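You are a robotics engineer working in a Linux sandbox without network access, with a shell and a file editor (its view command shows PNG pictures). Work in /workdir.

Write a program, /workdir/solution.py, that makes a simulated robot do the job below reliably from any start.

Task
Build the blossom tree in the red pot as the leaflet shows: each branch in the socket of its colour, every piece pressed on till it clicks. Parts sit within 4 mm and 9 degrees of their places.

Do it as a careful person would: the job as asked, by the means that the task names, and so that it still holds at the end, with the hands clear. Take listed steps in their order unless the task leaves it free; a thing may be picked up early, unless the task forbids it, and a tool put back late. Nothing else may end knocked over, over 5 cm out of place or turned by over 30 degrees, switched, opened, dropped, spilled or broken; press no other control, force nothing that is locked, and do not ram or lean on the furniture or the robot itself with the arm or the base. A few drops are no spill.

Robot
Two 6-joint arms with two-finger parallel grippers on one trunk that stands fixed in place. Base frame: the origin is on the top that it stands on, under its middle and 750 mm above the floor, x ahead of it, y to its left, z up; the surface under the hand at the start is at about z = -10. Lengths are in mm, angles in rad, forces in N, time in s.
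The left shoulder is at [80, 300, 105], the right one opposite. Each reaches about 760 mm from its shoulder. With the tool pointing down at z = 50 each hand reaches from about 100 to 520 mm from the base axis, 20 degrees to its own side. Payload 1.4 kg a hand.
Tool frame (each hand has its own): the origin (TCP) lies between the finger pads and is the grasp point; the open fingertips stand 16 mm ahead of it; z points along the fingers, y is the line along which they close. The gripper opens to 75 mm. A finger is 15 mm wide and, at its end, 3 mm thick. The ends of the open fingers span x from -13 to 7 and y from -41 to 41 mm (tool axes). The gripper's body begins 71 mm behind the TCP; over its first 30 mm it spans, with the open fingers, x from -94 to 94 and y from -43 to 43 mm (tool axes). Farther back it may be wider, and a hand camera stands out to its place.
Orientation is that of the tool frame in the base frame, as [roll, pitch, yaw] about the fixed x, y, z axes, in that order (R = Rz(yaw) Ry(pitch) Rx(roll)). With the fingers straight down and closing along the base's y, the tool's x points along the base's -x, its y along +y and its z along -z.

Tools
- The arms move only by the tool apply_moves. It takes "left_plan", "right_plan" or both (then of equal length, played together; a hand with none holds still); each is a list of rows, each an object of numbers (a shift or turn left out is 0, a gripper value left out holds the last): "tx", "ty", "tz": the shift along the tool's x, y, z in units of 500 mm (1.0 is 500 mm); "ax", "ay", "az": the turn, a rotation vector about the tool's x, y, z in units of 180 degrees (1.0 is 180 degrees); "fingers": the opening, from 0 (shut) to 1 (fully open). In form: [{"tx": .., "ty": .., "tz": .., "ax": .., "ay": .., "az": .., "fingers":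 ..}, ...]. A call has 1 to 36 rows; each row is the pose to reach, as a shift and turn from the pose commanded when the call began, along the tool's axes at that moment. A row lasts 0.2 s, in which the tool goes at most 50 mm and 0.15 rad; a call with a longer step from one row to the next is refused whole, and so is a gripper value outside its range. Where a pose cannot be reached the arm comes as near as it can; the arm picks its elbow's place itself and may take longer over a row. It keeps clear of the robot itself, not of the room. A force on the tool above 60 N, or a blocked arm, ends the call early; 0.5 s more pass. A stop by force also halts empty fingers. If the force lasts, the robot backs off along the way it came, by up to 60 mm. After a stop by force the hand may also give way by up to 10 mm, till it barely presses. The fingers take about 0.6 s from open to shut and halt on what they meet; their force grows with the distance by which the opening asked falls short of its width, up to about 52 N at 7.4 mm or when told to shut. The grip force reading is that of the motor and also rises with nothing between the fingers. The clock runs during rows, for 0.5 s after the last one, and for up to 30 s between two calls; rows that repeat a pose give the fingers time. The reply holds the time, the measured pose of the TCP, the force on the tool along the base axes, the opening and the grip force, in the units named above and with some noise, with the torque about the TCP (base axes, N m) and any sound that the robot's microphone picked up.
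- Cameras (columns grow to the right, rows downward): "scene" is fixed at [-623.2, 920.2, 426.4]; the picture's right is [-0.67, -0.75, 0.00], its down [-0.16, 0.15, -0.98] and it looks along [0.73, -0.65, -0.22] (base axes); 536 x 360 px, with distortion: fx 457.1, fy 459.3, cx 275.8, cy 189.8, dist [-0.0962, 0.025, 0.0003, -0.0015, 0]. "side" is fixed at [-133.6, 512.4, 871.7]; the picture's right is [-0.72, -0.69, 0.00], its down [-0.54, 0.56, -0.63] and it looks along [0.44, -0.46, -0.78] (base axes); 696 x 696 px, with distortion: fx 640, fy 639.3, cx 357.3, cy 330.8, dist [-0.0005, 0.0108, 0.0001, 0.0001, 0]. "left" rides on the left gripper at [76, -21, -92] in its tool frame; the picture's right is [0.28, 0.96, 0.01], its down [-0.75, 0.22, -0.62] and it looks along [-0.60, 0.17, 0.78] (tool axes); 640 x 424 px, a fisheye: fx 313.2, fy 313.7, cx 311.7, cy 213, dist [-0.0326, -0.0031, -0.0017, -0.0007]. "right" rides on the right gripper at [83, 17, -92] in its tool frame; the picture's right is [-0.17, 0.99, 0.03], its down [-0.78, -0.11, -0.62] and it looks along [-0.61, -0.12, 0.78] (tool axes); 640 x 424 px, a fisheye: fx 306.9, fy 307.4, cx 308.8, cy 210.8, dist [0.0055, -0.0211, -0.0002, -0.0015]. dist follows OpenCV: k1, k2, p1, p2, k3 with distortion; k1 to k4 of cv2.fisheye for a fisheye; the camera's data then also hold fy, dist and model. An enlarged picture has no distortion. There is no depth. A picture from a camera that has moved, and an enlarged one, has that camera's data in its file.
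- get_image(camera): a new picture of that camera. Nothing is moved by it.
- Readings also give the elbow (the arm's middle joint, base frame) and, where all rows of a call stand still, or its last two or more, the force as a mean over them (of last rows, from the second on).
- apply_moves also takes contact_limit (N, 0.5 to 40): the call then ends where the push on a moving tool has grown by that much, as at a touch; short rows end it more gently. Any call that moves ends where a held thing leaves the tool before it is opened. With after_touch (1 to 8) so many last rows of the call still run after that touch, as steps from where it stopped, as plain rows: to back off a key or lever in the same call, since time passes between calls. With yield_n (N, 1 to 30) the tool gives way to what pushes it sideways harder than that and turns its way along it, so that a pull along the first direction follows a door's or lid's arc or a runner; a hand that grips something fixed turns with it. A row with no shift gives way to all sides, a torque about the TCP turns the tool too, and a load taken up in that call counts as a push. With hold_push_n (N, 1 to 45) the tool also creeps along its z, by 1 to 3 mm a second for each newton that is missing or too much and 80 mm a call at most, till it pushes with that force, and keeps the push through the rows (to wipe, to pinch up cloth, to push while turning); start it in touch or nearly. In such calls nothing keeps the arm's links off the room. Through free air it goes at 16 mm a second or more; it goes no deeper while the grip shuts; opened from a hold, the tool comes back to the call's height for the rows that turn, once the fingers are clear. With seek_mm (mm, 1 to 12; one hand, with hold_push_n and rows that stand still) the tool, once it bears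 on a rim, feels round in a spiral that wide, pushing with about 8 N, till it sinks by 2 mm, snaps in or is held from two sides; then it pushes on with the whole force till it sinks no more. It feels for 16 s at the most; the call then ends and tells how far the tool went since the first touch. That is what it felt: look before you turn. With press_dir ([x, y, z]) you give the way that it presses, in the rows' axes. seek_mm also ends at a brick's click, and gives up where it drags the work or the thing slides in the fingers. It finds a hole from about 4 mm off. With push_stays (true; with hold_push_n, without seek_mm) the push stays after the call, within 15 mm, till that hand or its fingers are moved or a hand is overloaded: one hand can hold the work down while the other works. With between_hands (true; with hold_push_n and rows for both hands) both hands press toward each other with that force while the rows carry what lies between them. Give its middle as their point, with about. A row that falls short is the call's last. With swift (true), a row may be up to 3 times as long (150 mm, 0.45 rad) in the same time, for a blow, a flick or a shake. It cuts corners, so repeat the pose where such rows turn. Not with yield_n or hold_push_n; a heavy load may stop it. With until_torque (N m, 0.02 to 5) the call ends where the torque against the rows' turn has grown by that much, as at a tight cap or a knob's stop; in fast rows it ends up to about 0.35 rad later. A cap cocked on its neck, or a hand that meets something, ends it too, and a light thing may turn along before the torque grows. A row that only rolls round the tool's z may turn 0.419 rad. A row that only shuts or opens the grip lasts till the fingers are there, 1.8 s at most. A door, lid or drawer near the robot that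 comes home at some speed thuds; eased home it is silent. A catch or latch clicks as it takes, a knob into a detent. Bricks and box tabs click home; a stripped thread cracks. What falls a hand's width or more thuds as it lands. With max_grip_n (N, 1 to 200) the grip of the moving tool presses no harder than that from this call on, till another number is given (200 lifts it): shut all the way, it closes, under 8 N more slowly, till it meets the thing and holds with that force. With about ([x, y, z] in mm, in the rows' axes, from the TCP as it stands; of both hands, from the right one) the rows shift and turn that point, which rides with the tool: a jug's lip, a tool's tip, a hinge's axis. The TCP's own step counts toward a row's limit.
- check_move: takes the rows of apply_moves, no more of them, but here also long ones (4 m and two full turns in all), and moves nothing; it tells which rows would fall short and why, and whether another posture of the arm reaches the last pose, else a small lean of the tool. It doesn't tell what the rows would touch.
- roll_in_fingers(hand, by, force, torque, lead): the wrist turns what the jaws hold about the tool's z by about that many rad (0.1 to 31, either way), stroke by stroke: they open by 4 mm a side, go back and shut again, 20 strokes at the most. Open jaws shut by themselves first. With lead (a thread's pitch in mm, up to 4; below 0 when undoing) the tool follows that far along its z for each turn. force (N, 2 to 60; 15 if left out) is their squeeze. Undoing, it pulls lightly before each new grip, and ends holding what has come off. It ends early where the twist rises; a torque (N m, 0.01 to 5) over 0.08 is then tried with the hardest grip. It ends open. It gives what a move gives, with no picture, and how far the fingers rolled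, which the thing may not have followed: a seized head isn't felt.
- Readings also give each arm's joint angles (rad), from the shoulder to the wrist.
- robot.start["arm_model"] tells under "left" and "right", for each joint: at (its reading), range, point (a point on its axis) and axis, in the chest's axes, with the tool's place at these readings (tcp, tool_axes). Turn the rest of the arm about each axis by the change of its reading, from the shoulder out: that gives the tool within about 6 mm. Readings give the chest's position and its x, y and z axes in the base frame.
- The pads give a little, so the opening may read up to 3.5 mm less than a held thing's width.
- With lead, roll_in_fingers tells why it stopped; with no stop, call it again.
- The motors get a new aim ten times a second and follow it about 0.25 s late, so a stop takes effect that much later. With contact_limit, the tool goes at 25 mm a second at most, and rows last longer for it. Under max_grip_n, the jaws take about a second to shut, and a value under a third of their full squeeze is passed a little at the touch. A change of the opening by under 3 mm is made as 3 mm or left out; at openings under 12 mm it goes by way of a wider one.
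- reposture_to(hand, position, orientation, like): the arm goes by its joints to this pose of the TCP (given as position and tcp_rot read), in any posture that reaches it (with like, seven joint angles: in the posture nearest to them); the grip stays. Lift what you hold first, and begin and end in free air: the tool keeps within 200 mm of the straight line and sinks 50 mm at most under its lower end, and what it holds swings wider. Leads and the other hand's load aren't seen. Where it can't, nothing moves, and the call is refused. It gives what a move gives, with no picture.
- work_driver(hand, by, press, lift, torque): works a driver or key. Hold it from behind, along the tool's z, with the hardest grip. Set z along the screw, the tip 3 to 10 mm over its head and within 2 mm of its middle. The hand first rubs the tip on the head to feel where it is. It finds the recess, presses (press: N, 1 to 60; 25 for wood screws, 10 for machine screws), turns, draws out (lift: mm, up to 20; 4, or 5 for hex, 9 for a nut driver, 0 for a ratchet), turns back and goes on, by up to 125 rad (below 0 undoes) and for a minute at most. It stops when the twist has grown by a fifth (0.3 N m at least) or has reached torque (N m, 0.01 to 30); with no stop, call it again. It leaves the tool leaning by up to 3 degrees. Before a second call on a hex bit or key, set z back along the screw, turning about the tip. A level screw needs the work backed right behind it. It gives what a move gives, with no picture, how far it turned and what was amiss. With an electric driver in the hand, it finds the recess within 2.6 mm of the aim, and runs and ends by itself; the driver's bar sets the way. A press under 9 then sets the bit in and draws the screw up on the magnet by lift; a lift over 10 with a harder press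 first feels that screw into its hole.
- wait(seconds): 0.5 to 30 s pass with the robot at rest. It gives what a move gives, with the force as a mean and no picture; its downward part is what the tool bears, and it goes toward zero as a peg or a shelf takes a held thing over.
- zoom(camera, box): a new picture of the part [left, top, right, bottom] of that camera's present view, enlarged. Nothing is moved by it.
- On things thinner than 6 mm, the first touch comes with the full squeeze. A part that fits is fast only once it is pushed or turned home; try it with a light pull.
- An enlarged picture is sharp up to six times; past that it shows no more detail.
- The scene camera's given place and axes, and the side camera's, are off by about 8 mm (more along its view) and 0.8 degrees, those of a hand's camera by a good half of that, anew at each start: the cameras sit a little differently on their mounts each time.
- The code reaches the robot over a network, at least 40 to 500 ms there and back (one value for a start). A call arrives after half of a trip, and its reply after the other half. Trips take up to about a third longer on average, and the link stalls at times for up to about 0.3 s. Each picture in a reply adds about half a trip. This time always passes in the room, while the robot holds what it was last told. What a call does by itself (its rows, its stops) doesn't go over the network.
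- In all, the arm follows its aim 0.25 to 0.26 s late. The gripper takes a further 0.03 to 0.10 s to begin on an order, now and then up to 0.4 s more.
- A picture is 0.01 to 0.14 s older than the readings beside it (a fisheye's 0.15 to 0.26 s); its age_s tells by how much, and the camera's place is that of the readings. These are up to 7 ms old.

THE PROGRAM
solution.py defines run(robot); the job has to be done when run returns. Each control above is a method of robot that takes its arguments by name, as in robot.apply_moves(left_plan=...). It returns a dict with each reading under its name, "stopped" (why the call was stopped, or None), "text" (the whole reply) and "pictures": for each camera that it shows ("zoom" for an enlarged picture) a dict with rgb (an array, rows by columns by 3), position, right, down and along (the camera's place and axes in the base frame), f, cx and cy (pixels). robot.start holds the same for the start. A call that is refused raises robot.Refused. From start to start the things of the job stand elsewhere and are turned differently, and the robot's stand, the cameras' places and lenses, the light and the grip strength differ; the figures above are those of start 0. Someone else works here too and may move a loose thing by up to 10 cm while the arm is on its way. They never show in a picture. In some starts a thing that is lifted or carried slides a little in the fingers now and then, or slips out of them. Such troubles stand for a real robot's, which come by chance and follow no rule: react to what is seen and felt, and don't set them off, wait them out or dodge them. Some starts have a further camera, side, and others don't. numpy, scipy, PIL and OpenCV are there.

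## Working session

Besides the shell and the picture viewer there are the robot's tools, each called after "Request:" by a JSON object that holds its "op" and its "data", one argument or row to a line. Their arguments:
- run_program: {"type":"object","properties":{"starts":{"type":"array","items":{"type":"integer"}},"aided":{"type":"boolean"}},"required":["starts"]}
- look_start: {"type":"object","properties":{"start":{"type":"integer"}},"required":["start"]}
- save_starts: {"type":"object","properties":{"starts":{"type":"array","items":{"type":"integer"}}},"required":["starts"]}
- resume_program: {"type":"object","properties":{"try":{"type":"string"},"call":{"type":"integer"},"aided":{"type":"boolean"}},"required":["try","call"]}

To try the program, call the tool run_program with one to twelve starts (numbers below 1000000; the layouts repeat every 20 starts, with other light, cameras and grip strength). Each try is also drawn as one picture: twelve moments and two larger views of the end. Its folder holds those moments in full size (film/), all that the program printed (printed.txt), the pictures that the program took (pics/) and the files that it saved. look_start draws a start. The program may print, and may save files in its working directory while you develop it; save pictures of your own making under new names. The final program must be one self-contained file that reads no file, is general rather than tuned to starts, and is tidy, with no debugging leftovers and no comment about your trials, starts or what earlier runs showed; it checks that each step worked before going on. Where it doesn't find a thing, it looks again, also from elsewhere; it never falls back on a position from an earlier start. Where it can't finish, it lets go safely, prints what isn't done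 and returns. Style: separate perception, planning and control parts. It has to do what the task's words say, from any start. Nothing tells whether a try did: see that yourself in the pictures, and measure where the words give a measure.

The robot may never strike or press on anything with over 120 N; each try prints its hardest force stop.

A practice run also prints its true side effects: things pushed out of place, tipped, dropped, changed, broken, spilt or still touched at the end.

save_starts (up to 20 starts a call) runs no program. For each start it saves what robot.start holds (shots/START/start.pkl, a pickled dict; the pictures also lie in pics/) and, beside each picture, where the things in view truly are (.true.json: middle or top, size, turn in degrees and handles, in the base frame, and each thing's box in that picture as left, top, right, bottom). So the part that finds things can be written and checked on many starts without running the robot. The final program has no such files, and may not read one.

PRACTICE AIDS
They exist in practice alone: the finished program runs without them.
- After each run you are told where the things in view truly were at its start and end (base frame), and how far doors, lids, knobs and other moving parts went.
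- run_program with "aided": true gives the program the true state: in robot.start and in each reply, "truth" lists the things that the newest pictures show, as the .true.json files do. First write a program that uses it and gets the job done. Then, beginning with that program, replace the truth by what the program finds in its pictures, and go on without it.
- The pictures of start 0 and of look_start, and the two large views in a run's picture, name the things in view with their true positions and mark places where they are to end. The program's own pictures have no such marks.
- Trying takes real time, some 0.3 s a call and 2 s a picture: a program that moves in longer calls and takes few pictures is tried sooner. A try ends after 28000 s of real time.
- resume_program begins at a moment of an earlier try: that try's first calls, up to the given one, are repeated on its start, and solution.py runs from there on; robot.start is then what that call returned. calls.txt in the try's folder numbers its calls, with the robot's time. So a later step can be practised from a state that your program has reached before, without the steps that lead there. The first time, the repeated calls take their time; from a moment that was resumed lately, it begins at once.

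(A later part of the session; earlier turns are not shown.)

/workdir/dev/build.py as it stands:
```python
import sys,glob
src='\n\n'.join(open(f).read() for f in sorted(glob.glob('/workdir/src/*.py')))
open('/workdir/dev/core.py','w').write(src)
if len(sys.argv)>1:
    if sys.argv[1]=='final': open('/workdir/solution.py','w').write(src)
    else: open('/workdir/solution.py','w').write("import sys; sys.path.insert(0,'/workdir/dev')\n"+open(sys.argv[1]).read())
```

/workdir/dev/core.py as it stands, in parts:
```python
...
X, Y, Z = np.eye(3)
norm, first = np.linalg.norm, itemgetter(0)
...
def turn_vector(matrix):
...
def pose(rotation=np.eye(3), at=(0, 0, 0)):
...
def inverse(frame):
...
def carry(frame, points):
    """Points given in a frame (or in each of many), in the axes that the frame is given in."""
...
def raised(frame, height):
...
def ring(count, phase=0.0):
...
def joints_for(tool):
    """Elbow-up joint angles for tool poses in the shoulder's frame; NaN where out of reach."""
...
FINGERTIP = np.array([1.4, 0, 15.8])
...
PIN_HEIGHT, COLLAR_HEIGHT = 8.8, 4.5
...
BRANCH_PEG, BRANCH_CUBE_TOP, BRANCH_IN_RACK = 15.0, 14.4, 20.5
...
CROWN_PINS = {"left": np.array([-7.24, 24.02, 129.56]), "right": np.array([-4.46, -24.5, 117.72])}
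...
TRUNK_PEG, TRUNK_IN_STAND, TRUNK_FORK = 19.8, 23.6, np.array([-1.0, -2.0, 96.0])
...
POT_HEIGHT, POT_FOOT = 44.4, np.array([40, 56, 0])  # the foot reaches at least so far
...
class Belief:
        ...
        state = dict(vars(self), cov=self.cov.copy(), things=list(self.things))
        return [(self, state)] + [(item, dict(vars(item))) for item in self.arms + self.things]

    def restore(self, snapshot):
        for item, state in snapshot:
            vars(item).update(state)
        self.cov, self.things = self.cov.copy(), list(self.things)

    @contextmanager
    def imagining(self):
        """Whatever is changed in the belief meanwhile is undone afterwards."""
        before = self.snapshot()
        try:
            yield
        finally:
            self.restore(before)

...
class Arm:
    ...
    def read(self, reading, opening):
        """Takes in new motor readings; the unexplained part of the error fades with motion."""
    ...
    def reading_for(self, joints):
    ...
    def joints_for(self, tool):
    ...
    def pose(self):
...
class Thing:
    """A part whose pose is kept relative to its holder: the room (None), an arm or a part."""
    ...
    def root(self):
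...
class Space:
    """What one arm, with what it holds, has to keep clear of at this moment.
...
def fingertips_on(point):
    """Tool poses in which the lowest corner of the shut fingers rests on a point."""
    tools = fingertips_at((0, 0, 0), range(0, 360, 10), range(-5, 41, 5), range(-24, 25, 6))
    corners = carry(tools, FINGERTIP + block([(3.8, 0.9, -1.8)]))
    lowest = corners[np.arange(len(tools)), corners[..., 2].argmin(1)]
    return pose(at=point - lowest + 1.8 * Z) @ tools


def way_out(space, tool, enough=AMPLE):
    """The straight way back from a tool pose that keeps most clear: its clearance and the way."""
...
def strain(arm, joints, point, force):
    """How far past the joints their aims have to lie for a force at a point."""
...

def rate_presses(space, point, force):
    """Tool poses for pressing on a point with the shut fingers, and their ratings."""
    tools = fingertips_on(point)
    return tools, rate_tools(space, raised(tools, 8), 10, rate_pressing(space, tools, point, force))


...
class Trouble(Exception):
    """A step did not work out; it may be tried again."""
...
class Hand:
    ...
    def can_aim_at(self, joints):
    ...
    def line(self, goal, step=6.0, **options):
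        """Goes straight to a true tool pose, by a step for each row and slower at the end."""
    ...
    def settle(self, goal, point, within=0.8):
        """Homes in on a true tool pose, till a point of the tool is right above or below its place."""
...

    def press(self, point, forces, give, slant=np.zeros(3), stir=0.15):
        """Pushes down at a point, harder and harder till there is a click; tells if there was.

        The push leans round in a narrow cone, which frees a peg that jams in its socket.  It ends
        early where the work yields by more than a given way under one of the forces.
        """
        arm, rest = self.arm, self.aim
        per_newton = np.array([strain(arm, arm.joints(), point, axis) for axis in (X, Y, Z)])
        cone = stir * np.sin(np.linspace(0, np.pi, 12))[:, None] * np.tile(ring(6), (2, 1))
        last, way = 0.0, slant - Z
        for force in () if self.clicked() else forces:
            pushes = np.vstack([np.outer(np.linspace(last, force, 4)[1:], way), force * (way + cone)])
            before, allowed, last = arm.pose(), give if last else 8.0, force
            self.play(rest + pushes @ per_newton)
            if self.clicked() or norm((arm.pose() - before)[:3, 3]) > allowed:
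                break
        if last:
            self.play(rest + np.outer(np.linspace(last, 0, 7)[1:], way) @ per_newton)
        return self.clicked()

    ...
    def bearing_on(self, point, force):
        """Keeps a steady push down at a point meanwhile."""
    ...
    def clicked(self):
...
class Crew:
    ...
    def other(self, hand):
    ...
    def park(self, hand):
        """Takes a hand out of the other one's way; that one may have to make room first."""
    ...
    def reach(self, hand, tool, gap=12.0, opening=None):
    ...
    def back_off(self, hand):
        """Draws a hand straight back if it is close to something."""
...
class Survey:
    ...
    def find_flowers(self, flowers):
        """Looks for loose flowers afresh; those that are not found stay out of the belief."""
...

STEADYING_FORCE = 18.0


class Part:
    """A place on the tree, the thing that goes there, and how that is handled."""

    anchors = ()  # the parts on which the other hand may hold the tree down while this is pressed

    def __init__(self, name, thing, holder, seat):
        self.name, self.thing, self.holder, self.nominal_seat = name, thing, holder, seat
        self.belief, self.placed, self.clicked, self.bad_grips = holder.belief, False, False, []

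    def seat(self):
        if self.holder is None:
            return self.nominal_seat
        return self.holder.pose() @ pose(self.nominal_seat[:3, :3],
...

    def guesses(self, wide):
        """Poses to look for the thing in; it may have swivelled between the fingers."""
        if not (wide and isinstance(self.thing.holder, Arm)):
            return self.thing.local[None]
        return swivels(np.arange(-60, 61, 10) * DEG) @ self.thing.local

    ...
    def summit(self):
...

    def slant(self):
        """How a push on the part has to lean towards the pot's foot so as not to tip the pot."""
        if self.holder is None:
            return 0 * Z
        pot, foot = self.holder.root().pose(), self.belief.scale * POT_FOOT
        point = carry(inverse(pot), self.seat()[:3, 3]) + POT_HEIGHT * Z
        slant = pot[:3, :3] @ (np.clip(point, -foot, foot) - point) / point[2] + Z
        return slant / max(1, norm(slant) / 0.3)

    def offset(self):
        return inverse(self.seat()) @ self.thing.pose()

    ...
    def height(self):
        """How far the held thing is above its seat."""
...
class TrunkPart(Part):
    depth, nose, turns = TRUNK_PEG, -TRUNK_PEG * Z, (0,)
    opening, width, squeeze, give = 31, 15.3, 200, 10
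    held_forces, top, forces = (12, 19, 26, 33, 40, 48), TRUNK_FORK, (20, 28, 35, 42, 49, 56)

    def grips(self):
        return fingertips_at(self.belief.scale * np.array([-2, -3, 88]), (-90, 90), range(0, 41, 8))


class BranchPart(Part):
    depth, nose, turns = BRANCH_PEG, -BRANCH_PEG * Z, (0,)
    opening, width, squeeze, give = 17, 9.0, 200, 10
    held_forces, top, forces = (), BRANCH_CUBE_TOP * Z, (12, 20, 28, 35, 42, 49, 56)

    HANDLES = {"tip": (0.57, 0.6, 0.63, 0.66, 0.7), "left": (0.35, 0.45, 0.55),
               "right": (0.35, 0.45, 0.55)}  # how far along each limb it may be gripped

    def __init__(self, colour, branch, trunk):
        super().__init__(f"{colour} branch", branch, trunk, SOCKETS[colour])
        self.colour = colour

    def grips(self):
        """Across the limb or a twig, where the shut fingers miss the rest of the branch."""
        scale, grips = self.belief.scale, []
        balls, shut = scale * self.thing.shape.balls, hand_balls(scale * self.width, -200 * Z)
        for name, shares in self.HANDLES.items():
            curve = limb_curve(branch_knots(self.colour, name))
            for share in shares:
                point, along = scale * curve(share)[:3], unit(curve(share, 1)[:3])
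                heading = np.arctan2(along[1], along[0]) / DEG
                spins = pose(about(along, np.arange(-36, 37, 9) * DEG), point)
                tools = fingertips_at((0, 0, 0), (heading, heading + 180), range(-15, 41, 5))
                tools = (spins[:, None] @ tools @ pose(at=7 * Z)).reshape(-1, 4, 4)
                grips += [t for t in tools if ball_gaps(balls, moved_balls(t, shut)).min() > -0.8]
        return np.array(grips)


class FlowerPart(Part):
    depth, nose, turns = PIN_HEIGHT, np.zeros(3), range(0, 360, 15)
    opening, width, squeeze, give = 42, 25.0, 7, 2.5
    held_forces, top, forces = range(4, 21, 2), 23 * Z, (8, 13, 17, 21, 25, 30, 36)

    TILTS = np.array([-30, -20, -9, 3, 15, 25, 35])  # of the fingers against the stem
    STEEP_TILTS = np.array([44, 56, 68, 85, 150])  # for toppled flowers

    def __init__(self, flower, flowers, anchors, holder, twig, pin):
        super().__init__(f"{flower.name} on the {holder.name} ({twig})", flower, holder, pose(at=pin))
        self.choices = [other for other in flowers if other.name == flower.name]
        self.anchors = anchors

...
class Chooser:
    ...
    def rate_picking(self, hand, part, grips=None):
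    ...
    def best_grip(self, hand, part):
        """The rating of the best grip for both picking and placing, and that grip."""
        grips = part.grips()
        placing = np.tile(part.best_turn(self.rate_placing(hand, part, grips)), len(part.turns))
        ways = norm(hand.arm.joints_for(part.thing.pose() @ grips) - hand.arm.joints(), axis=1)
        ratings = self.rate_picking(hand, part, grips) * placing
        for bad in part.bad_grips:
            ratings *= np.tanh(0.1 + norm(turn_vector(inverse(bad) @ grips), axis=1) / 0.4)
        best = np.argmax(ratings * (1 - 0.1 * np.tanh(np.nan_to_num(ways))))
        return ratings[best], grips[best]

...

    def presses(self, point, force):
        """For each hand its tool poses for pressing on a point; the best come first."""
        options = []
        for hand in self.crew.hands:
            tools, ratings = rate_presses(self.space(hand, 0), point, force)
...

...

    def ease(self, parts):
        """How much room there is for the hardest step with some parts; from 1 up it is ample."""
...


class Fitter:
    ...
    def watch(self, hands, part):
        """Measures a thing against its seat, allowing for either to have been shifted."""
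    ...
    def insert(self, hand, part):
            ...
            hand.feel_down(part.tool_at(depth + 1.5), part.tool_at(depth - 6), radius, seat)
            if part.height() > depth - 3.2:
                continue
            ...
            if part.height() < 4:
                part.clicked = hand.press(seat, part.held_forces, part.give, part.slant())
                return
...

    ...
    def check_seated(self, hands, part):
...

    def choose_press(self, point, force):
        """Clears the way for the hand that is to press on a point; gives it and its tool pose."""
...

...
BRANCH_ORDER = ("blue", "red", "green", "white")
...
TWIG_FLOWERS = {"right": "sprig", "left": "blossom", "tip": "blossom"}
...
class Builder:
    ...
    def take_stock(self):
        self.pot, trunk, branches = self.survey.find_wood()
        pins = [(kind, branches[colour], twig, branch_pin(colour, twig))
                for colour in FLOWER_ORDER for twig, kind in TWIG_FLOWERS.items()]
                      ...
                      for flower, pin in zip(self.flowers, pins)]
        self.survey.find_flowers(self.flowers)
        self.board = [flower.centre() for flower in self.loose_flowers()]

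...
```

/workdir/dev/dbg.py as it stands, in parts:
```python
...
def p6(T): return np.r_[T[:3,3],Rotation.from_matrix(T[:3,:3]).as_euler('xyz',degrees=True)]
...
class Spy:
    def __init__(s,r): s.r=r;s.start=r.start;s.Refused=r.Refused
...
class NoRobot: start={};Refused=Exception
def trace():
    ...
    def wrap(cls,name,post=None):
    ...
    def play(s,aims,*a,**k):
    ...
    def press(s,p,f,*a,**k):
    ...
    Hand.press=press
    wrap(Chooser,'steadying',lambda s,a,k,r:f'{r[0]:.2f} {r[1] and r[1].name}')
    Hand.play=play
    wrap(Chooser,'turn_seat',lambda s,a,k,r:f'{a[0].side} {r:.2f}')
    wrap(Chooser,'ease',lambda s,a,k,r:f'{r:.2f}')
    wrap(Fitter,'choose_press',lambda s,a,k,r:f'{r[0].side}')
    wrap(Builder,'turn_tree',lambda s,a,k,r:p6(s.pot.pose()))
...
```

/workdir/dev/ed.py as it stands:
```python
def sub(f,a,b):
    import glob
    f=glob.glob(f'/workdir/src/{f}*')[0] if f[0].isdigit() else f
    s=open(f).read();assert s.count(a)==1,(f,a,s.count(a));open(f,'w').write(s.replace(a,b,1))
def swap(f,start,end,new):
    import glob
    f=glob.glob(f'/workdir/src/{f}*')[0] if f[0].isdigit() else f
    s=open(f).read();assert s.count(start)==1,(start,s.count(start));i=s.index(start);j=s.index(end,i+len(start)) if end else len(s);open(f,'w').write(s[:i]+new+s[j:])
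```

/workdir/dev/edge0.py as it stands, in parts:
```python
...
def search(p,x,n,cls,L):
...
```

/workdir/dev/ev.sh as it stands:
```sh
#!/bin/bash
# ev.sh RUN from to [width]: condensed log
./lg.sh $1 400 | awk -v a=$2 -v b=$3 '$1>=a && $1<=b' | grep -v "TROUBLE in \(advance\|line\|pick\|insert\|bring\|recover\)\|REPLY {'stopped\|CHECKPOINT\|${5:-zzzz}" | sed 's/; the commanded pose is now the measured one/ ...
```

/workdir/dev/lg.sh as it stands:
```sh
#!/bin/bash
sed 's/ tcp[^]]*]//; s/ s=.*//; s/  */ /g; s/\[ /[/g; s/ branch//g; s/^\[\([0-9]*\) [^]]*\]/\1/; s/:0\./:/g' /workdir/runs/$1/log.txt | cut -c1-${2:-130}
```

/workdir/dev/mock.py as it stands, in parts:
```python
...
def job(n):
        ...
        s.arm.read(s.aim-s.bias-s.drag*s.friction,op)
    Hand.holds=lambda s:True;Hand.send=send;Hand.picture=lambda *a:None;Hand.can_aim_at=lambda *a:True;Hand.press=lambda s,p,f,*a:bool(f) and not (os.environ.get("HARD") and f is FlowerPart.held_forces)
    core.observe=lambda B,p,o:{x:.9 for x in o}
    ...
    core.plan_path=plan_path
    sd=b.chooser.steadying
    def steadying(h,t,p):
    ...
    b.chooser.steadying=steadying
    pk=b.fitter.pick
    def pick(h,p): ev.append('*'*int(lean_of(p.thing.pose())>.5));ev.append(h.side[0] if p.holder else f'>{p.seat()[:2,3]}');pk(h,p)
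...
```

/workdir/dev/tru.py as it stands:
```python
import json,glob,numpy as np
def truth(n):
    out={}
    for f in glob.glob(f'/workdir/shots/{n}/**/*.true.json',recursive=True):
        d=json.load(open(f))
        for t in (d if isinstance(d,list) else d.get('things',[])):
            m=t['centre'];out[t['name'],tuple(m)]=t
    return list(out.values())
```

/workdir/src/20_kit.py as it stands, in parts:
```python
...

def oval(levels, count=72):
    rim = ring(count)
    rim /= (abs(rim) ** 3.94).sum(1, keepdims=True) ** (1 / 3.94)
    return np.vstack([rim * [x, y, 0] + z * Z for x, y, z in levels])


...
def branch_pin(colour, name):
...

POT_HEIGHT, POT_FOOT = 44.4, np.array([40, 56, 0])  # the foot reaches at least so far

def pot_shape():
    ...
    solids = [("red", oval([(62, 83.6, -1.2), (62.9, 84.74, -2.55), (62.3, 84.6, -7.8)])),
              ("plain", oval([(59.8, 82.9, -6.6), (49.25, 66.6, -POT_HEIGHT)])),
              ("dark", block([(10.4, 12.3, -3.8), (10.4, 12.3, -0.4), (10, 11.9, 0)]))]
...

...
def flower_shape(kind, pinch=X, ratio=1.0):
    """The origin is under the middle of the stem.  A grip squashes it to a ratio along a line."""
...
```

```bash
cd /workdir/dev; ./ev.sh 042_start7 181 215 150 | head -60; ls ../runs/042_start7/ov_01[89]* ../runs/042_start7/ov_020*
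```

```text
181 locate 181 right loc bl:82
181 pick DONE False local[9.1 -0.1 21.8 -160.8 -29.7 144.3]
181 turn_seat right 0.45
184 bring DONE off[1. -0.3 21.7 -0.6 -0.3 0.3] False local[9.1 -0.1 21.8 -160.8 -29.7 144.3]
186 see 185 right bl:85 blue:84 sprig:89 
186 see 186 left bl:91 pot:94 trunk:74 blue:72 sprig:90 
186 watch off[0.8 0.2 22.2 -0.5 -0.2 0.6]
187 line e[-0. 1.5 0.4] r F[0 1 2] op27.5 g4 off[1.2 -1. 13.8 -0.1 -0.3 0.1]
189 see 188 right bl:81 blue:85 sprig:93 
189 see 189 left bl:88 pot:95 trunk:74 blue:72 sprig:89 
189 watch off[1.5 -1. 13.8 -0. -0.4 0.2]
190 line e[1.3 0.7 -1.1] r F[0 2 1] op27.5 g4 off[-0.5 -1.4 11.3 -0. 0.2 -0.3]
191 line e[-0.1 -0.1 -1.1] r F[1 1 0] op27.5 g4 off[0. 0.2 11.2 0.2 -0.1 -0.2]
192 feel_down r F[1 0 1] op27.5 g5 off[1.6 0. 6.4 -0.4 -0.1 -0. ]
193 line e[-1.5 0.6 -1.1] r F[-1 -2 -3] op27.5 g5 off[1.4 0.7 12.3 -0. 0. -0.1]
195 see 194 right bl:86 blue:82 sprig:90 
195 see 195 left bl:89 pot:95 trunk:73 blue:77 sprig:90 
195 watch off[0.4 0.5 12.4 -0.2 0.1 -0.2]
196 feel_down r F[0 -3 -1] op27.5 g4 off[1.5 0. 6.2 -0.5 -0.2 0.1]
197 line e[-1.4 0.2 -2.3] r F[-1 -1 -1] op27.5 g5 off[1.1 0.9 11. 0.2 -0.1 0.2]
199 see 198 right bl:86 blue:81 sprig:92 
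199 see 199 left bl:90 pot:92 trunk:74 blue:79 sprig:90 
199 watch off[0.1 0.7 10.9 0.1 -0. 0.1]
200 feel_down r F[0 -3 0] op27.5 g5 off[0.4 -0.8 6.5 -0.6 -0. 0.1]
200 PRINT bl blue (left): the bl on the blue (left) does not go on
201 line e[-1.1 0.7 0.3] r F[-2 -3 -4] op27.5 g4 off[1.7 -0.4 20.5 -0.3 0.1 0.1]
202 line e[-1.9 1.3 -0.5] r F[-2 -2 -3] op27.5 g4 
202 turn_seat right 0.00
202 turn_seat right 0.00
202 turn_seat right 0.01
202 turn_seat right 0.00
202 turn_seat right 0.01
202 turn_seat right 0.00
202 turn_seat right 0.50
202 turn_seat right 0.50
203 path right 30 None 0.4s
203 path right 20 3 0.2s
204 bring DONE off[2.1 -2.8 22.7 -0.2 -0.6 -0.2] False local[9.2 -0.1 21.7 -160.5 -29.8 144.1]
205 see 205 right bl:80 
205 watch off[2.4 -3.4 22.7 -0.6 -0.2 -0.2]
206 line e[-0.5 1.1 -0.5] r F[0 1 1] op27.5 g5 off[1.2 -0.1 12.8 0.1 0.1 0.1]
207 see 207 right bl:76 
207 watch off[1. -0.3 12.9 -0. 0.1 -0. ]
208 line e[-0.4 -0.5 -0.9] r F[1 0 0] op27.5 g5 off[-0.4 0.7 11.4 0.2 0.4 -0.1]
209 feel_down r F[0 -3 1] op27.5 g4 off[-0.2 0.3 3.4 0.1 0.2 -0.2]
210 line e[0.4 1.2 0.8] r F[1 1 1] op27.5 g4 off[0.8 -1.1 1.4 -0.2 0.1 -0. ]
210 press r [160. 76. 21. 180. 35. -91.] d [-0.2 -3.5 -10.9] (2.5, array([0., 0., 0.])) st [0. 0. 0. 0.01 -0. -0. ]
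211 push [-1. -1. 1.] 27.5 off[0.2 -0.1 -0. -0. 0.2 0.1] tip [-0.6 -1. -1.4] [-0.2 0.1 0.1] oth -1.4
212 push [-1. -1. -1.] 27.5 off[0.9 -0.5 0.3 -0.1 0.1 0.2] tip [-0.6 -0.2 -1.1] [-0.1 0.1 0.2] oth -1.5
212 insert DONE off[0.9 -0.5 0.3 -0.1 0.1 0.2] False local[8.8 -0.4 22.3 -160.7 -30.1 143.9]
213 grip r F[0 0 0] op41.5 g0 off[0. 0. 0. 0. 0. 0.]
214 line e[-0.4 -0.5 -1. ] r F[-1 1 0] op41.5 g0 off[0. 0. 0. 0. 0. 0.]
215 see 215 right bl:79 
215 watch off[-0.4 -0.5 0.5 0. -0.1 0.4]
215 release DONE off[-0.4 -0.5 0.5 0. -0.1 0.4] False local[160.6 79.9 -2.8 0. -0.1 120.4]
../runs/042_start7/ov_0181.jpg
../runs/042_start7/ov_0185.jpg
../runs/042_start7/ov_0186.jpg
../runs/042_start7/ov_0188.jpg
../runs/042_start7/ov_0189.jpg
../runs/042_start7/ov_0194.jpg
../runs/042_start7/ov_0195.jpg
../runs/042_start7/ov_0198.jpg
../runs/042_start7/ov_0199.jpg
../runs/042_start7/ov_0205.jpg
../runs/042_start7/ov_0207.jpg
```

```bash
cd /workdir/dev; cat > q.py <<'E'
import re,glob,numpy as np
H={'fl':[], 'br':[], 'tr':[]}
for d in sorted(glob.glob('/workdir/runs/03[7-9]*')+glob.glob('/workdir/runs/04*')):
    p=None;s=1;L=open(d+'/log.txt').read().split('\n')
    for i,l in enumerate(L):
        m=re.search(r'PART (\d+)',l)
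        if m: p=int(m[1])
        m=re.search(r' s=([\d.]+)',l)
        if m: s=float(m[1])
        m=re.search(r'feel_down .*off\[(.*)\]',l)
        if m and p is not None:
            h=float(m[1].split()[2]);k='tr' if p==0 else 'br' if p<5 else 'fl';dep={'tr':19.8,'br':15,'fl':8.8}[k]*s
            H[k].append(round(dep-h,1))
            if dep-h<3.9: print(d[-11:],l[:5],k,round(dep-h,1),l[l.index('F['):][:14])
for k in H: print(k,np.histogram(H[k],np.arange(0,9.1,.5))[0])
E
python3 q.py
```

```text
/037_start1 [190  br 2.3 F[ 3 -5  4] op
/038_start2 [157  br 2.1 F[ 0 -2  4] op
/038_start2 [233  br 2.2 F[ 2 -1  3] op
/038_start2 [403  fl 0.1 F[0 0 1] op21.
/038_start5 [190  br 2.8 F[ 1 -2  1] op
/038_start5 [264  fl 3.0 F[ 0 -1  2] op
/038_start5 [269  fl 3.2 F[ 0 -2  0] op
/038_start5 [275  fl 3.2 F[ 0 -2  1] op
/038_start5 [287  fl 2.8 F[ 0 -1  2] op
/038_start5 [292  fl 3.0 F[ 0 -1  0] op
/038_start5 [298  fl 3.0 F[ 0 -1  0] op
/038_start5 [309  fl 2.8 F[-1 -3  0] op
/038_start5 [313  fl 3.2 F[ 1 -1  1] op
/038_start5 [320  fl 3.1 F[-1 -2  0] op
/038_start6 [139  br 3.1 F[-1 -1  1] op
/038_start6 [143  br 3.3 F[0 0 0] op9.9
/038_start6 [257  br 2.7 F[ 1 -2  2] op
/038_start6 [261  br 3.7 F[ 0 -3  1] op
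/038_start7 [411  fl 2.0 F[ 0 -1  0] op
039_start10 [314  fl 3.3 F[-1  0  0] op
039_start10 [513  fl 3.3 F[1 0 1] op25.
/039_start2 [193  br 1.7 F[0 0 1] op6.6
/039_start4 [255  br 3.0 F[ 0 -2  1] op
/039_start4 [758  fl 0.2 F[ 1 -1  3] op
/039_start5 [127  br 2.1 F[ 1 -1  2] op
/039_start6 [248  br 3.0 F[0 0 1] op7.5
/039_start7 [117  br 2.3 F[0 0 1] op8.1
/041_start5 [20 6 fl 0.3 F[ 1 -2  3] op
/041_start5 [25 6 fl 3.4 F[ 0 -1  1] op
/042_start7 [192  fl 2.9 F[1 0 1] op27.
/042_start7 [196  fl 3.1 F[ 0 -3 -1] op
/042_start7 [200  fl 2.8 F[ 0 -3  0] op
fl [ 3  0  0  0  1  4 11  0  5 12 15 19 21 23 13  2  2  0]
br [ 0  0  0  1  5  2  4  1  3  4 11 17 20 12  4  1  2  0]
tr [0 0 0 0 0 0 0 0 0 0 0 2 5 8 3 3 1 0]
```

```bash
cd /workdir/dev; ./ev.sh 040_start7 0 400 170 | grep "press \|push \|PART\|PRINT\|heard\|steadying" | sed 's/ off\[\([^ ]* [^ ]* [^ ]*\)[^]]*\]/ o[\1]/; s/ oth.*//; s/ st .*//' | head -90
```

```text
0 PART 4 white
23 choose_press left
23 steadying 0.00 None
28 press l [295. 8. 146. -180. 15. 130.] d [-1.4 3.6 -2.8] j [-0.89 0.36 -0.25 1.21 -0.01 -0.02]
29 push [0. 1. 13.] 0.0 o[-0.3 0.1 1.6] tip [0.1 0.4 -1.3] [0.1 -0.2 0.1]
30 push [-2. 2. 18.] 0.0 o[-0.3 0.1 1.6] tip [0.1 0.7 -2.2] [0.2 -0.2 0.1]
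31 push [0. -1. 27.] 0.0 o[-0.3 0.1 1.6] tip [-0.3 2.3 -7.9] [1.1 0.3 0.2]
32 push [-4. 4. -3.] 0.0 o[-0.3 0.1 1.6] tip [0.8 -0.2 -0. ] [-0.2 -0.6 0.1]
35 PRINT white: the white did not click
44 choose_press right
44 steadying 0.00 None
50 press r [296. 9. 146. -180. 15. -130.] d [-3.3 -2.7 -2.3] j [0.92 0.39 -0.3 1.22 0. 0.05]
51 push [-2. -3. 10.] 0.0 o[-0.6 -0.1 1.9] tip [-0.6 -0.4 -2.1] [-0.4 0.4 0.1]
52 push [-0. 2. 20.] 0.0 o[-0.6 -0.1 1.9] tip [-0.8 -0.6 -3. ] [-0.4 0.4 0.1]
53 push [-0. -0. 25.] 0.0 o[-0.6 -0.1 1.9] tip [-2. -1.7 -5.8] [-0.9 0.9 0.1]
54 push [-2. -2. 28.] 0.0 o[-0.6 -0.1 1.9] tip [-1.6 -3.4 -10.5] [-1.6 1. 0.1]
55 REPLY {'heard': 'snap'}
55 push [-1. -2. 34.] 0.0 o[-0.6 -0.1 1.9] tip [2.2 -8.8 -12.4] [-3.4 0.2 -0. ]
56 push [-2. -4. -2.] 0.0 o[-0.6 -0.1 1.9] tip [4.3 -6. -1.2] [-1.5 -0.8 -0.2]
59 PART 5 sprig red (right)
80 press r [204. -21. 147. 179. 15. -132.] d [-0.7 -1.1 -11.8] j [1.09 0.1 0.06 1.17 -0.03 0.24]
81 push [-1. -0. 5.] 29.6 o[-0.2 -0.6 0.5] tip [0.5 -0.8 -0.6] [-0.2 -0.2 0. ]
82 push [-0. 1. 9.] 29.6 o[-0.3 0.1 0.1] tip [-0.2 -0.3 -1. ] [-0.4 -0.2 -0. ]
83 push [0. -0. 11.] 29.6 o[-0.4 -0.1 -0.3] tip [-0. -0.5 -1.3] [-0.5 -0.2 0.2]
84 REPLY {'heard': 'snap'}
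84 push [-2. -1. 12.] 29.9 o[-1. -0.4 -1.5] tip [-0.3 -1.1 -2.6] [-0.7 -0.1 0.3]
85 push [1. 2. 3.] 29.9 o[-0.4 -0.2 -0.1] tip [-0. -0.6 -1.2] [-0.5 -0.3 0.2]
89 PART 6 bl red (left)
112 press r [247. -60. 157. 179. 24. -131.] d [-0.9 -1.5 -10.5] j [0.92 -0.09 0.23 1.01 0.01 0.05]
113 push [-1. -1. 3.] 29.9 o[-0.6 -0.1 0.4] tip [0.3 -1.1 -1.3] [-0.1 -0.3 0. ]
114 push [1. 0. 7.] 29.9 o[-0.6 -0.1 0.1] tip [0.2 -1.1 -1.6] [-0.3 -0.2 -0.1]
115 push [1. 0. 9.] 29.9 o[0.3 0.5 -0.1] tip [-0.8 -0.7 -1.8] [-0.3 -0.2 0.1]
116 push [-1. -0. 10.] 29.9 o[0.2 0.8 -0.4] tip [-1. -0.9 -2.1] [-0.5 -0.1 0. ]
117 push [-1. -1. 12.] 29.9 o[0. 1. -0.9] tip [-1. -1.2 -2.6] [-0.7 -0. 0.2]
118 push [-0. -1. 15.] 29.9 o[-0. 2.3 -1.6] tip [-2.1 -1.9 -3.3] [-0.7 0.1 0.2]
119 push [0. -0. 20.] 29.9 o[-0.6 2.6 -2.] tip [-2. -2.5 -3.7] [-0.9 0.2 -0. ]
120 push [-1. -2. -3.] 29.9 o[0.5 -0.7 1.2] tip [0.1 0.1 -0.5] [-0.1 -0.4 -0.1]
126 choose_press right
126 steadying 0.61 green
138 press r [251. -57. 175. 180. 20. -130.] d [-3.9 -3.1 -2.6] j [0.92 0.01 0.06 1.16 0. 0.04]
139 push [1. 1. 8.] 0.0 o[0.2 -0.5 1.4] tip [-0.6 -0.5 -1.3] [-0.2 -0.1 0.1]
140 push [-1. 0. 10.] 0.0 o[0.2 -0.5 1.4] tip [-1. -0.4 -2.2] [-0.3 0.1 0.1]
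141 push [-0. 1. 15.] 0.0 o[0.2 -0.5 1.4] tip [-1.3 -0.9 -2.8] [-0.4 0.1 0. ]
142 REPLY {'heard': 'snap'}
142 push [-2. -0. 17.] 0.0 o[0.2 -0.5 1.4] tip [-2. -1.9 -4.5] [-0.8 0.4 0.2]
143 push [2. 2. 3.] 0.0 o[0.2 -0.5 1.4] tip [-0.5 -0. -1.3] [-0.1 -0.2 0. ]
149 PART 7 bl red (tip)
168 press r [193. -81. 151. 180. 15. -129.] d [-1.6 -1.6 -9.8] j [1.03 -0.12 0.25 1.19 -0.01 0.13]
169 push [1. 0. 6.] 29.9 o[-0.9 -0.3 0.5] tip [0.3 -0.5 -0.4] [-0.1 -0.1 0.1]
170 push [-0. -1. 8.] 29.9 o[-0.3 -0.1 -0.1] tip [-0.2 -0.1 -0.9] [-0.1 -0.1 0.3]
171 push [-0. -0. 10.] 29.9 o[-0.6 0. -0.2] tip [-0.1 -0.4 -1.1] [-0.3 -0.1 0.2]
172 push [0. -0. 13.] 29.9 o[-0.3 0.2 -0.5] tip [-0.4 -0.2 -1.4] [-0.4 -0. 0.2]
173 push [-1. -1. 13.] 29.9 o[0.2 1.8 -1.7] tip [-1.9 -0.8 -2.6] [-0.5 0.4 0.3]
174 push [-1. 0. 5.] 28.1 o[-5.7 8.8 -19.7] tip [-4.3 -8.9 -20.7] [-4.4 2.2 0.3]
175 push [-2. -4. -4.] 28.1 o[-1.1 1.3 -4.5] tip [-0.8 -1.4 -5.4] [-1.1 0.3 0.1]
176 REPLY {'heard': 'thud'}
179 PRINT bl red (tip): the bl or its seat is not where it should be
226 press r [188. -89. 152. 179. 14. -127.] d [-1.3 -1.5 -10.5] j [1.03 -0.15 0.28 1.2 0. 0.1 ]
227 push [-0. -1. 3.] 29.9 o[0. 0. 0.6] tip [-0.3 -0.1 -0.5] [0.3 -0.1 0.1]
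228 push [1. -0. 8.] 29.9 o[-0.3 0.1 0.4] tip [-0.5 -0.3 -0.7] [0.2 -0.3 0.1]
229 push [0. -0. 10.] 29.9 o[-0.4 0.5 0.1] tip [-1. -0.1 -1. ] [0.2 -0.1 0.4]
230 push [1. 1. 12.] 29.9 o[-0.5 0.5 -0.] tip [-1. -0.2 -1.1] [0.1 -0.2 0.2]
231 REPLY {'heard': 'snap'}
231 push [-2. -1. 11.] 29.9 o[-4.5 -0.5 -3.3] tip [-2.6 -3.8 -4.4] [-0.9 0.2 0.3]
232 push [2. 2. 3.] 29.9 o[-0.9 -1.2 -0.7] tip [0.1 -1.4 -1.8] [-0.3 -0.5 -0.1]
```

```bash
cd /workdir/dev; cat > q.py <<'E'
from ed import *
sub('20','POT_HEIGHT, POT_FOOT = 44.4, np.array([40, 56, 0])  # the foot reaches at least so far','POT_HEIGHT = 44.4')
swap('50','    def press(self','    @contextmanager','''    def press(self, point, forces, give, stir):
        """Pushes down at a point, harder and harder till there is a click; tells if there was.

        The push leans round in a narrow cone, which frees a peg that jams in its socket.  It ends
        early where the work yields by more than a given way under one of the forces.
        """
        arm, rest, last = self.arm, self.aim, 0.0
        per_newton = np.array([strain(arm, arm.joints(), point, axis) for axis in (X, Y, Z)])
        cone = stir * np.sin(np.linspace(0, np.pi, 12))[:, None] * np.tile(ring(6), (2, 1)) - Z
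        for force in () if self.clicked() else forces:
            pushes = np.vstack([np.outer(np.linspace(last, force, 4)[1:], -Z), force * cone])
            before, allowed, last = arm.pose(), give if last else 8.0, force
            self.play(rest + pushes @ per_newton)
            if self.clicked() or norm((arm.pose() - before)[:3, 3]) > allowed:
                break
        if last:
            self.play(rest + np.outer(np.linspace(last, 0, 7)[1:], -Z) @ per_newton)
        return self.clicked()

''')
swap('70','STEADYING_FORCE = 18.0','    def __init__(self, name','''STEADYING_FORCE = 18.0


class Part:
    """A place on the tree, the thing that goes there, and how that is handled.

    Each kind tells: depth, how far the thing sinks onto its seat; lead, from how far on it has
    surely found it; nose, its point that goes first; top, its point to press on; turns, by how many
    degrees it may be turned on its seat; opening, width and squeeze of the fingers; held_forces and
    forces, the pushes to try while it is held and with the fingertips; give and stir for those.
    """

    anchors = ()  # the parts on which the other hand may hold the tree down while this is pressed

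''')
swap('70','    def slant(self):','    def offset','')
sub('70','self.belief, self.placed, self.clicked, self.bad_grips = holder.belief, False, False, []',
 'self.belief, self.placed, self.clicked = holder.belief, False, False\n        self.bad_grips, self.bad_presses = [], []')
sub('70','''    depth, nose, turns = TRUNK_PEG, -TRUNK_PEG * Z, (0,)
    opening, width, squeeze, give = 31, 15.3, 200, 10
    held_forces, top, forces = (12, 19, 26, 33, 40, 48), TRUNK_FORK, (20, 28, 35, 42, 49, 56)
''','''    depth, lead, nose, top, turns = TRUNK_PEG, 3.2, -TRUNK_PEG * Z, TRUNK_FORK, (0,)
    opening, width, squeeze, give, stir = 31, 15.3, 200, 10, 0.15
    held_forces, forces = (12, 19, 26, 33, 40, 48), (20, 28, 35, 42, 49, 56)
''')
sub('70','''    depth, nose, turns = BRANCH_PEG, -BRANCH_PEG * Z, (0,)
    opening, width, squeeze, give = 17, 9.0, 200, 10
    held_forces, top, forces = (), BRANCH_CUBE_TOP * Z, (12, 20, 28, 35, 42, 49, 56)
''','''    depth, lead, nose, top, turns = BRANCH_PEG, 3.2, -BRANCH_PEG * Z, BRANCH_CUBE_TOP * Z, (0,)
    opening, width, squeeze, give, stir = 17, 9.0, 200, 10, 0.15
    held_forces, forces = (), (12, 20, 28, 35, 42, 49, 56)
''')
sub('70','''    depth, nose, turns = PIN_HEIGHT, np.zeros(3), range(0, 360, 15)
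    opening, width, squeeze, give = 42, 25.0, 7, 2.5
    held_forces, top, forces = range(4, 21, 2), 23 * Z, (8, 13, 17, 21, 25, 30, 36)
''','''    depth, lead, nose, top, turns = PIN_HEIGHT, 1.6, np.zeros(3), 23 * Z, range(0, 360, 15)
    opening, width, squeeze, give, stir = 42, 25.0, 7, 7, 0.08
    held_forces, forces = (4, 6, 8, 11, 14), (8, 12, 16, 19, 22, 25, 29, 34)
''')
swap('70','    def __init__(self, flower, flowers','    def guesses','''    def __init__(self, flower, flowers, holder, twig, pin, anchors):
        super().__init__(f"{flower.name} on the {holder.name} ({twig})", flower, holder, pose(at=pin))
        self.choices = [other for other in flowers if other.name == flower.name]
        self.anchors = anchors
        if twig == "tip":  # more would tip the pot, unless the tree is held down
            self.held_forces = self.held_forces[:3]

''')
sub('70','''        ratings = self.rate_picking(hand, part, grips) * placing
        for bad in part.bad_grips:
            ratings *= np.tanh(0.1 + norm(turn_vector(inverse(bad) @ grips), axis=1) / 0.4)
''','''        ratings = self.rate_picking(hand, part, grips) * placing * novelty(grips, part.bad_grips)
''')
sub('40','def rate_presses(','''def novelty(tools, tried):
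    """Rates from 0 to 1 how unlike some poses are to those that were tried in vain."""
    return np.prod([np.tanh(0.1 + norm(turn_vector(inverse(bad) @ tools), axis=1) / 0.4)
                    for bad in tried], 0)


def rate_presses(''')
swap('70','    def presses(self','    def ease(','''    def presses(self, part):
        """Ways to press on a part, the best first: hand, tool pose, anchor and tool pose there."""
        options, point = [], part.summit()
        for hand in self.crew.hands:
            tools, ratings = rate_presses(self.space(hand, 0), point, part.forces[-1])
            ratings *= novelty(tools, part.bad_presses)
            if not part.anchors and norm(hand.arm.pose()[:3, 3] - point) < 90:
                ratings *= 2
            for _ in range(min(3 if part.anchors else 12, np.count_nonzero(ratings))):
                tool = tools[ratings.argmax()]
                hold, *steadying = self.steadying(hand, tool, part)
                options.append((hold * ratings.max(), hand, tool, *steadying))
                ratings *= novelty(tools, [tool])
        return [option[1:] for option in sorted(options, key=first, reverse=True) if option[0] > 0]

    def steadying(self, hand, tool, part):
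        """The best place to hold the tree down while a hand presses: rating, part and tool pose."""
        helper, options = self.crew.other(hand), []
        with self.belief.imagining():
            hand.arm.read(hand.arm.reading_for(hand.arm.joints_for(raised(tool, 10))), 0)
            space = self.crew.space(helper, opening=0, wary=True)
            for anchor in part.anchors:
                tools, ratings = rate_presses(space, anchor.summit(), STEADYING_FORCE)
                apart = norm(carry(tools, -150 * Z[None])[:, 0] - carry(tool, -150 * Z), axis=1)
                lever = norm((anchor.summit() - part.summit())[:2])
                ratings *= np.tanh(apart / 300) * np.tanh(lever / 150) * novelty(tools, part.bad_presses)
                options.append((ratings.max(), anchor, tools[ratings.argmax()]))
        return max(options, key=first, default=(1.0, None, None))

''')
sub('70','if part.height() > depth - 3.2:','if part.height() > depth - part.lead:')
sub('70','part.held_forces, part.give, part.slant())','part.held_forces, part.give, part.stir)')
swap('70','    def choose_press(self',None,'''    def choose_press(self, part):
        """Clears the way for the hand that is to press on a part; gives the way to do it."""
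        crew, load = self.crew, (part.summit(), -part.forces[-1] * Z)
        for hand, tool, anchor, helper_tool in self.chooser.presses(part):
            for mover in crew.hands if anchor else [crew.other(hand)]:
                crew.park(mover)
            joints = hand.arm.joints_for(tool)
            if hand.can_aim_at(joints + strain(hand.arm, joints, *load)):
                return hand, tool, anchor, helper_tool
        raise Trouble(f"there is no room to press on the {part.name}")

    @contextmanager
    def touching(self, hand, part, stance):
        """Keeps the shut fingers of a hand on a part meanwhile, in a pose against its top."""
        def tool(height):
            return pose(at=part.summit() + height * Z) @ stance

        _, way = way_out(self.crew.space(hand, opening=0), tool(8))
        self.crew.reach(hand, pose(at=way) @ tool(8), 10.0, opening=0)
        hand.heard = ""
        hand.line(tool(8))
        self.watch([hand], part)
        hand.settle(tool(3), FINGERTIP)
        hand.line(tool(-0.5), 2.0, free=False)
        yield
        hand.line(tool(8), free=False)
        self.crew.back_off(hand)

    def push_home(self, part):
        """Presses a thing on with the fingertips; the other hand keeps the tree from tipping."""
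        hand, tool, anchor, helper_tool = self.choose_press(part)
        helper, stance = self.crew.other(hand), pose(at=-part.summit()) @ tool
        part.bad_presses.append(tool)
        with ExitStack() as stack:
            if anchor:
                part.bad_presses.append(helper_tool)
                stack.enter_context(self.touching(helper, anchor, pose(at=-anchor.summit()) @ helper_tool))
                stack.enter_context(helper.bearing_on(anchor.summit(), STEADYING_FORCE))
            with self.touching(hand, part, stance):
                part.clicked = hand.press(part.summit(), part.forces, part.give, part.stir)
        self.check_seated([hand], part)
        if not part.clicked:
            raise Trouble(f"the {part.name} did not click")
''')
swap('80','        pins = [(kind, branches','        self.survey.find_flowers(self.flowers)','''        limbs = [BranchPart(colour, branches[colour], trunk) for colour in BRANCH_ORDER]
        pins = [(kind, branches[colour], twig, branch_pin(colour, twig), limbs)
                for colour in FLOWER_ORDER for twig, kind in TWIG_FLOWERS.items()]
        pins += [("blossom", trunk, twig, CROWN_PINS[twig], []) for twig in ("right", "left")]
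        self.flowers = [Thing(self.belief, kind, flower_shape(kind)) for kind, *_ in pins]
        self.todo = [TrunkPart("trunk", trunk, self.pot, np.eye(4)), *limbs]
        self.todo += [FlowerPart(flower, self.flowers, *pin[1:])
                      for flower, pin in zip(self.flowers, pins)]
''')
sub('mock.py','f is FlowerPart.held_forces','f[0]==4')
swap('mock.py','    sd=b.chooser.steadying','    pk=b.fitter','''    sd=b.fitter.choose_press
    def choose_press(p):
        r=sd(p)
        if p.anchors: ev.append(f'({r[0].side[0]}{r[2].name[0].upper()}{b.chooser.steadying(r[0],r[1],p)[0]*10:.0f})')
        return r
    b.fitter.choose_press=choose_press
''')
sub('dbg.py',"    wrap(Chooser,'steadying',lambda s,a,k,r:f'{r[0]:.2f} {r[1] and r[1].name}')\n","")
sub('dbg.py',"lambda s,a,k,r:f'{r[0].side}')","lambda s,a,k,r:f'{r[0].side} {r[2] and r[2].name}')")
E
python3 q.py && python3 build.py && HARD=1 timeout 570 python3 mock.py 25 31
```

```text
25 turn-12 lllllr(rB3)r(rB4)r(rG5)r(lW4)r(lW4)l(lW5)r(rB3)r(rB2)r(rG5)r(lR2)r(lW3)r(lW4)rr 500s robot 1551s
31 turn-22 lllllr(rG4)r(rG4)r(rG5)l(lW3)l[blossom on the blue branch (left): there is no room to press on the blossom on the blue branch (left) @choose_press]FAIL 249s robot 677s
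```

```bash
cd /workdir/dev; cat > q.py <<'E'
from dbg import *
B,p=pickle.load(open('/tmp/mock31.pkl','rb'))
print(p6(p.holder.root().pose()),p.summit())
for arm in B.arms:
    sp=Space(B,arm,0,B.arms,True)
    for name,pt,F in [('fl',p.summit(),34)]+[(a.name,a.summit(),18) for a in p.anchors]+[('fork',p.holder.holder.point(TRUNK_FORK),18)]+[(f'rim{q[:2].round()}',p.holder.root().point(q+3*Z),18) for q in oval([(57,79,0)],8)]:
        t=time.time();T,r=rate_presses(sp,pt,F);print(arm.side,name,(r>0).sum(),r.max().round(2),p6(T[r.argmax()]),'%.1fs'%(time.time()-t))
E
python3 q.py
```

```text
[229.25 170.07  40.41   0.     0.    -5.7 ] [178.59 237.33 158.58]
left fl 0 0.0 [ 177.42  242.27  173.68 -155.92   -4.57  177.96] 0.0s
left blue branch 83 0.74 [214.21 198.6  119.41 155.25  13.68  83.78] 0.9s
left red branch 108 0.67 [205.52 144.95 109.42 155.25  13.68  63.78] 1.2s
left green branch 648 0.93 [254.52 187.27 146.8  180.    20.   150.  ] 2.8s
left white branch 644 0.94 [ 250.09  146.87  136.8  -173.62   19.89  142.18] 2.8s
left fork 504 0.6 [226.64 168.71 156.02 180.    25.   120.  ] 2.2s
left rim[57.  0.] 0 0.0 [ 286.52  169.17   58.6  -155.92   -4.57  177.96] 0.8s
left rim[48. 66.] 0 0.0 [ 283.87  238.05   58.6  -155.92   -4.57  177.96] 0.5s
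left rim[ 0. 79.] 0 0.0 [ 236.16  256.01   58.6  -155.92   -4.57  177.96] 0.4s
left rim[-48.  66.] 0 0.0 [ 185.84  247.83   58.6  -155.92   -4.57  177.96] 0.2s
left rim[-57.   0.] 4 0.19 [166.98 175.95  59.77 172.69  34.78 165.81] 0.4s
left rim[-48. -66.] 0 0.0 [ 172.28  111.96   58.6  -155.92   -4.57  177.96] 0.7s
left rim[ -0. -79.] 0 0.0 [ 219.99   94.     58.6  -155.92   -4.57  177.96] 0.6s
left rim[ 48. -66.] 0 0.0 [ 270.31  102.17   58.6  -155.92   -4.57  177.96] 0.6s
right fl 52 0.41 [ 182.55  231.54  173.6   149.83   35.96 -118.84] 0.2s
right blue branch 0 0.0 [ 218.26  204.94  118.76 -155.92   -4.57  177.96] 0.2s
right red branch 103 0.77 [ 207.8   142.06  109.91 -160.28   23.7   -61.8 ] 0.9s
right green branch 302 0.84 [ 254.95  184.78  146.46  166.21   29.28 -136.84] 0.9s
right white branch 415 0.89 [ 250.02  144.99  136.74 -180.     25.   -110.  ] 1.3s
right fork 380 0.51 [ 232.31  164.2   154.92  155.67    9.13 -164.1 ] 1.4s
right rim[57.  0.] 0 0.0 [ 286.52  169.17   58.6  -155.92   -4.57  177.96] 0.4s
right rim[48. 66.] 0 0.0 [ 283.87  238.05   58.6  -155.92   -4.57  177.96] 0.1s
right rim[ 0. 79.] 0 0.0 [ 236.16  256.01   58.6  -155.92   -4.57  177.96] 0.1s
right rim[-48.  66.] 0 0.0 [ 185.84  247.83   58.6  -155.92   -4.57  177.96] 0.2s
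right rim[-57.   0.] 0 0.0 [ 169.63  180.83   58.6  -155.92   -4.57  177.96] 0.5s
right rim[-48. -66.] 0 0.0 [ 172.28  111.96   58.6  -155.92   -4.57  177.96] 0.5s
right rim[ -0. -79.] 1 0.1 [ 221.69   82.07   58.52  149.83   35.96 -148.84] 0.5s
right rim[ 48. -66.] 0 0.0 [ 270.31  102.17   58.6  -155.92   -4.57  177.96] 0.5s
```

```bash
cd /workdir/dev; cat > q.py <<'E'
from ed import *
sub('20','''def oval(levels, count=72):
    rim = ring(count)
    rim /= (abs(rim) ** 3.94).sum(1, keepdims=True) ** (1 / 3.94)
''','''def oval(levels, count=72):
    rim = ring(count) / norm(ring(count), 3.94, axis=1, keepdims=True)
''')
sub('20','POT_HEIGHT = 44.4','POT_HEIGHT, POT_FOOT, POT_LEAST_WEIGHT = 44.4, (49.25, 66.6), 7.2')
sub('20','(49.25, 66.6, -POT_HEIGHT)','(*POT_FOOT, -POT_HEIGHT)')
sub('70','    def offset(self):','''    def bearable(self):
        """The push on the seat that does not tip the pot."""
        if self.holder is None:
            return np.inf
        point = carry(inverse(self.holder.root().pose()), self.seat()[:3, 3]) / self.belief.scale
        return POT_LEAST_WEIGHT / max(norm(point[:2] / POT_FOOT, 4) - 1, 0.01)

    def offset(self):''')
sub('70','''        if twig == "tip":  # more would tip the pot, unless the tree is held down
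            self.held_forces = self.held_forces[:3]
''','')
sub('70','(4, 6, 8, 11, 14), (8, 12, 16, 19, 22, 25, 29, 34)','(4, 6, 8, 11, 14, 17, 20), (8, 12, 16, 19, 22, 25, 28, 31)')
sub('70','''                part.clicked = hand.press(seat, part.held_forces, part.give, part.stir)''',
'''                forces = [force for force in part.held_forces if force < part.bearable()]
                part.clicked = hand.press(seat, forces, part.give, part.stir)''')
swap('70','    def presses(self','    def ease(','''    def presses(self, part):
        """Ways to press on a part, the best first: hand, tool pose, anchor and tool pose there."""
        options, point = [], part.summit()
        for hand in self.crew.hands:
            tools, ratings = rate_presses(self.space(hand, 0), point, part.forces[-1])
            near = norm(hand.arm.pose()[:3, 3] - point) < 90
            ratings *= (1 + near) * novelty(tools, part.bad_presses)
            for _ in range(min(3, np.count_nonzero(ratings))):
                tool = tools[ratings.argmax()]
                hold, *steadying = self.steadying(hand, tool, part)
                options.append((hold * ratings.max(), hand, tool, *steadying))
                ratings *= novelty(tools, [tool])
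        return [option[1:] for option in sorted(options, key=first, reverse=True)]

    def steadying(self, hand, tool, part):
        """Where to hold the tree down, if at all, while a hand presses: rating, part, tool pose."""
        best = min(part.bearable() / 28, 1) ** 6, None, None
        with self.belief.imagining():
            hand.arm.read(hand.arm.reading_for(hand.arm.joints_for(raised(tool, 10))), 0)
            space = self.crew.space(self.crew.other(hand), opening=0, wary=True)
            for anchor in part.anchors:
                lever = np.tanh(norm((anchor.summit() - part.summit())[:2]) / 120)
                if lever > 2 * best[0]:
                    tools, ratings = rate_presses(space, anchor.summit(), STEADYING_FORCE)
                    apart = norm(carry(tools, -150 * Z[None])[:, 0] - carry(tool, -150 * Z), axis=1)
                    ratings *= lever * np.tanh(apart / 300) * novelty(tools, part.bad_presses)
                    best = max(best, (ratings.max(), anchor, tools[ratings.argmax()]), key=first)
        return best

''')
sub('40','range(0, 360, 10), range(-5, 41, 5), range(-24, 25, 6)','range(0, 360, 10), range(-25, 41, 5), range(-24, 25, 6)')
sub('mock.py',"ev.append(f'({r[0].side[0]}{r[2].name[0].upper()}{b.chooser.steadying(r[0],r[1],p)[0]*10:.0f})')","ev.append(f'({r[0].side[0]}{r[2].name[0].upper() if r[2] else \"-\"}{min(9,b.chooser.steadying(r[0],r[1],p)[0]*10):.0f})')")
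E
python3 q.py && python3 build.py && (HARD=1 nohup python3 mock.py 31 25 20 21 22 23 24 26 27 28 29 30 32 33 34 35 36 37 38 39 > mock_hard.txt 2>&1 &) ; sleep 420; cat mock_hard.txt
```

```text
31 turn-22 lllllr(rG4)r(r-9)r(rB5)l(l-9)l(r-9)l(r-0)r(r-9)r(rB3)r(rB5)>[240.   0.]l(lR3)l(l-9)l(lR4)rl 306s robot 1362s
25 turn-12 lllllr(rB4)r(r-9)r(rB6)r(r-9)r(r-9)l(lG5)r(r-9)r(rB3)r(rG5)r(rB2)r(r-9)r(lW4)rr 397s robot 1352s
```

```bash
cd /workdir/dev; ./ev.sh 039_start0 60 140 160 | head -40; grep -n "" ../runs/039_start0/printed.txt | head
```

```text
60 see 60 right pot:87 trunk:91 
60 see 50 right pot:80 trunk:93 
60 see 52 right pot:91 trunk:97 
60 see 54 right pot:86 trunk:94 
60 see 56 right pot:92 trunk:98 
60 see 58 right pot:69 trunk:93 
60 see 60 right pot:86 trunk:92 
72 find_flowers 14/14
72 PART 0 trunk
75 locate 75 left loc trunk:91
76 line e[0.5 -0.5 1.5] l F[3 -1 2] op30.9 g0 
77 locate 77 left loc trunk:92
78 line e[0.1 -0.6 0.4] l F[3 0 1] op30.9 g0 
79 grip l F[3 -1 1] op15.5 g52 
80 ANEW aim [-0.42 0.33 -0.24 1.29 -0.27 0.98] at [-0.41 0.33 -0.24 1.29 -0.27 0.98]
81 PRINT trunk: stopped in row 6 (left hand): the held thing left the tool
81 PRINT trunk: the trunk was dropped
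81 PRINT trunk: the trunk was dropped
81 PRINT trunk: the trunk was dropped
81 PRINT Stopped: the trunk could not be fitted.
81 PRINT Not done: trunk, blue, red, green, white, sprig red (right), bl on the red (left), bl on the red (tip), sprig on the blue (right), bl on the blue (left
82 end
```

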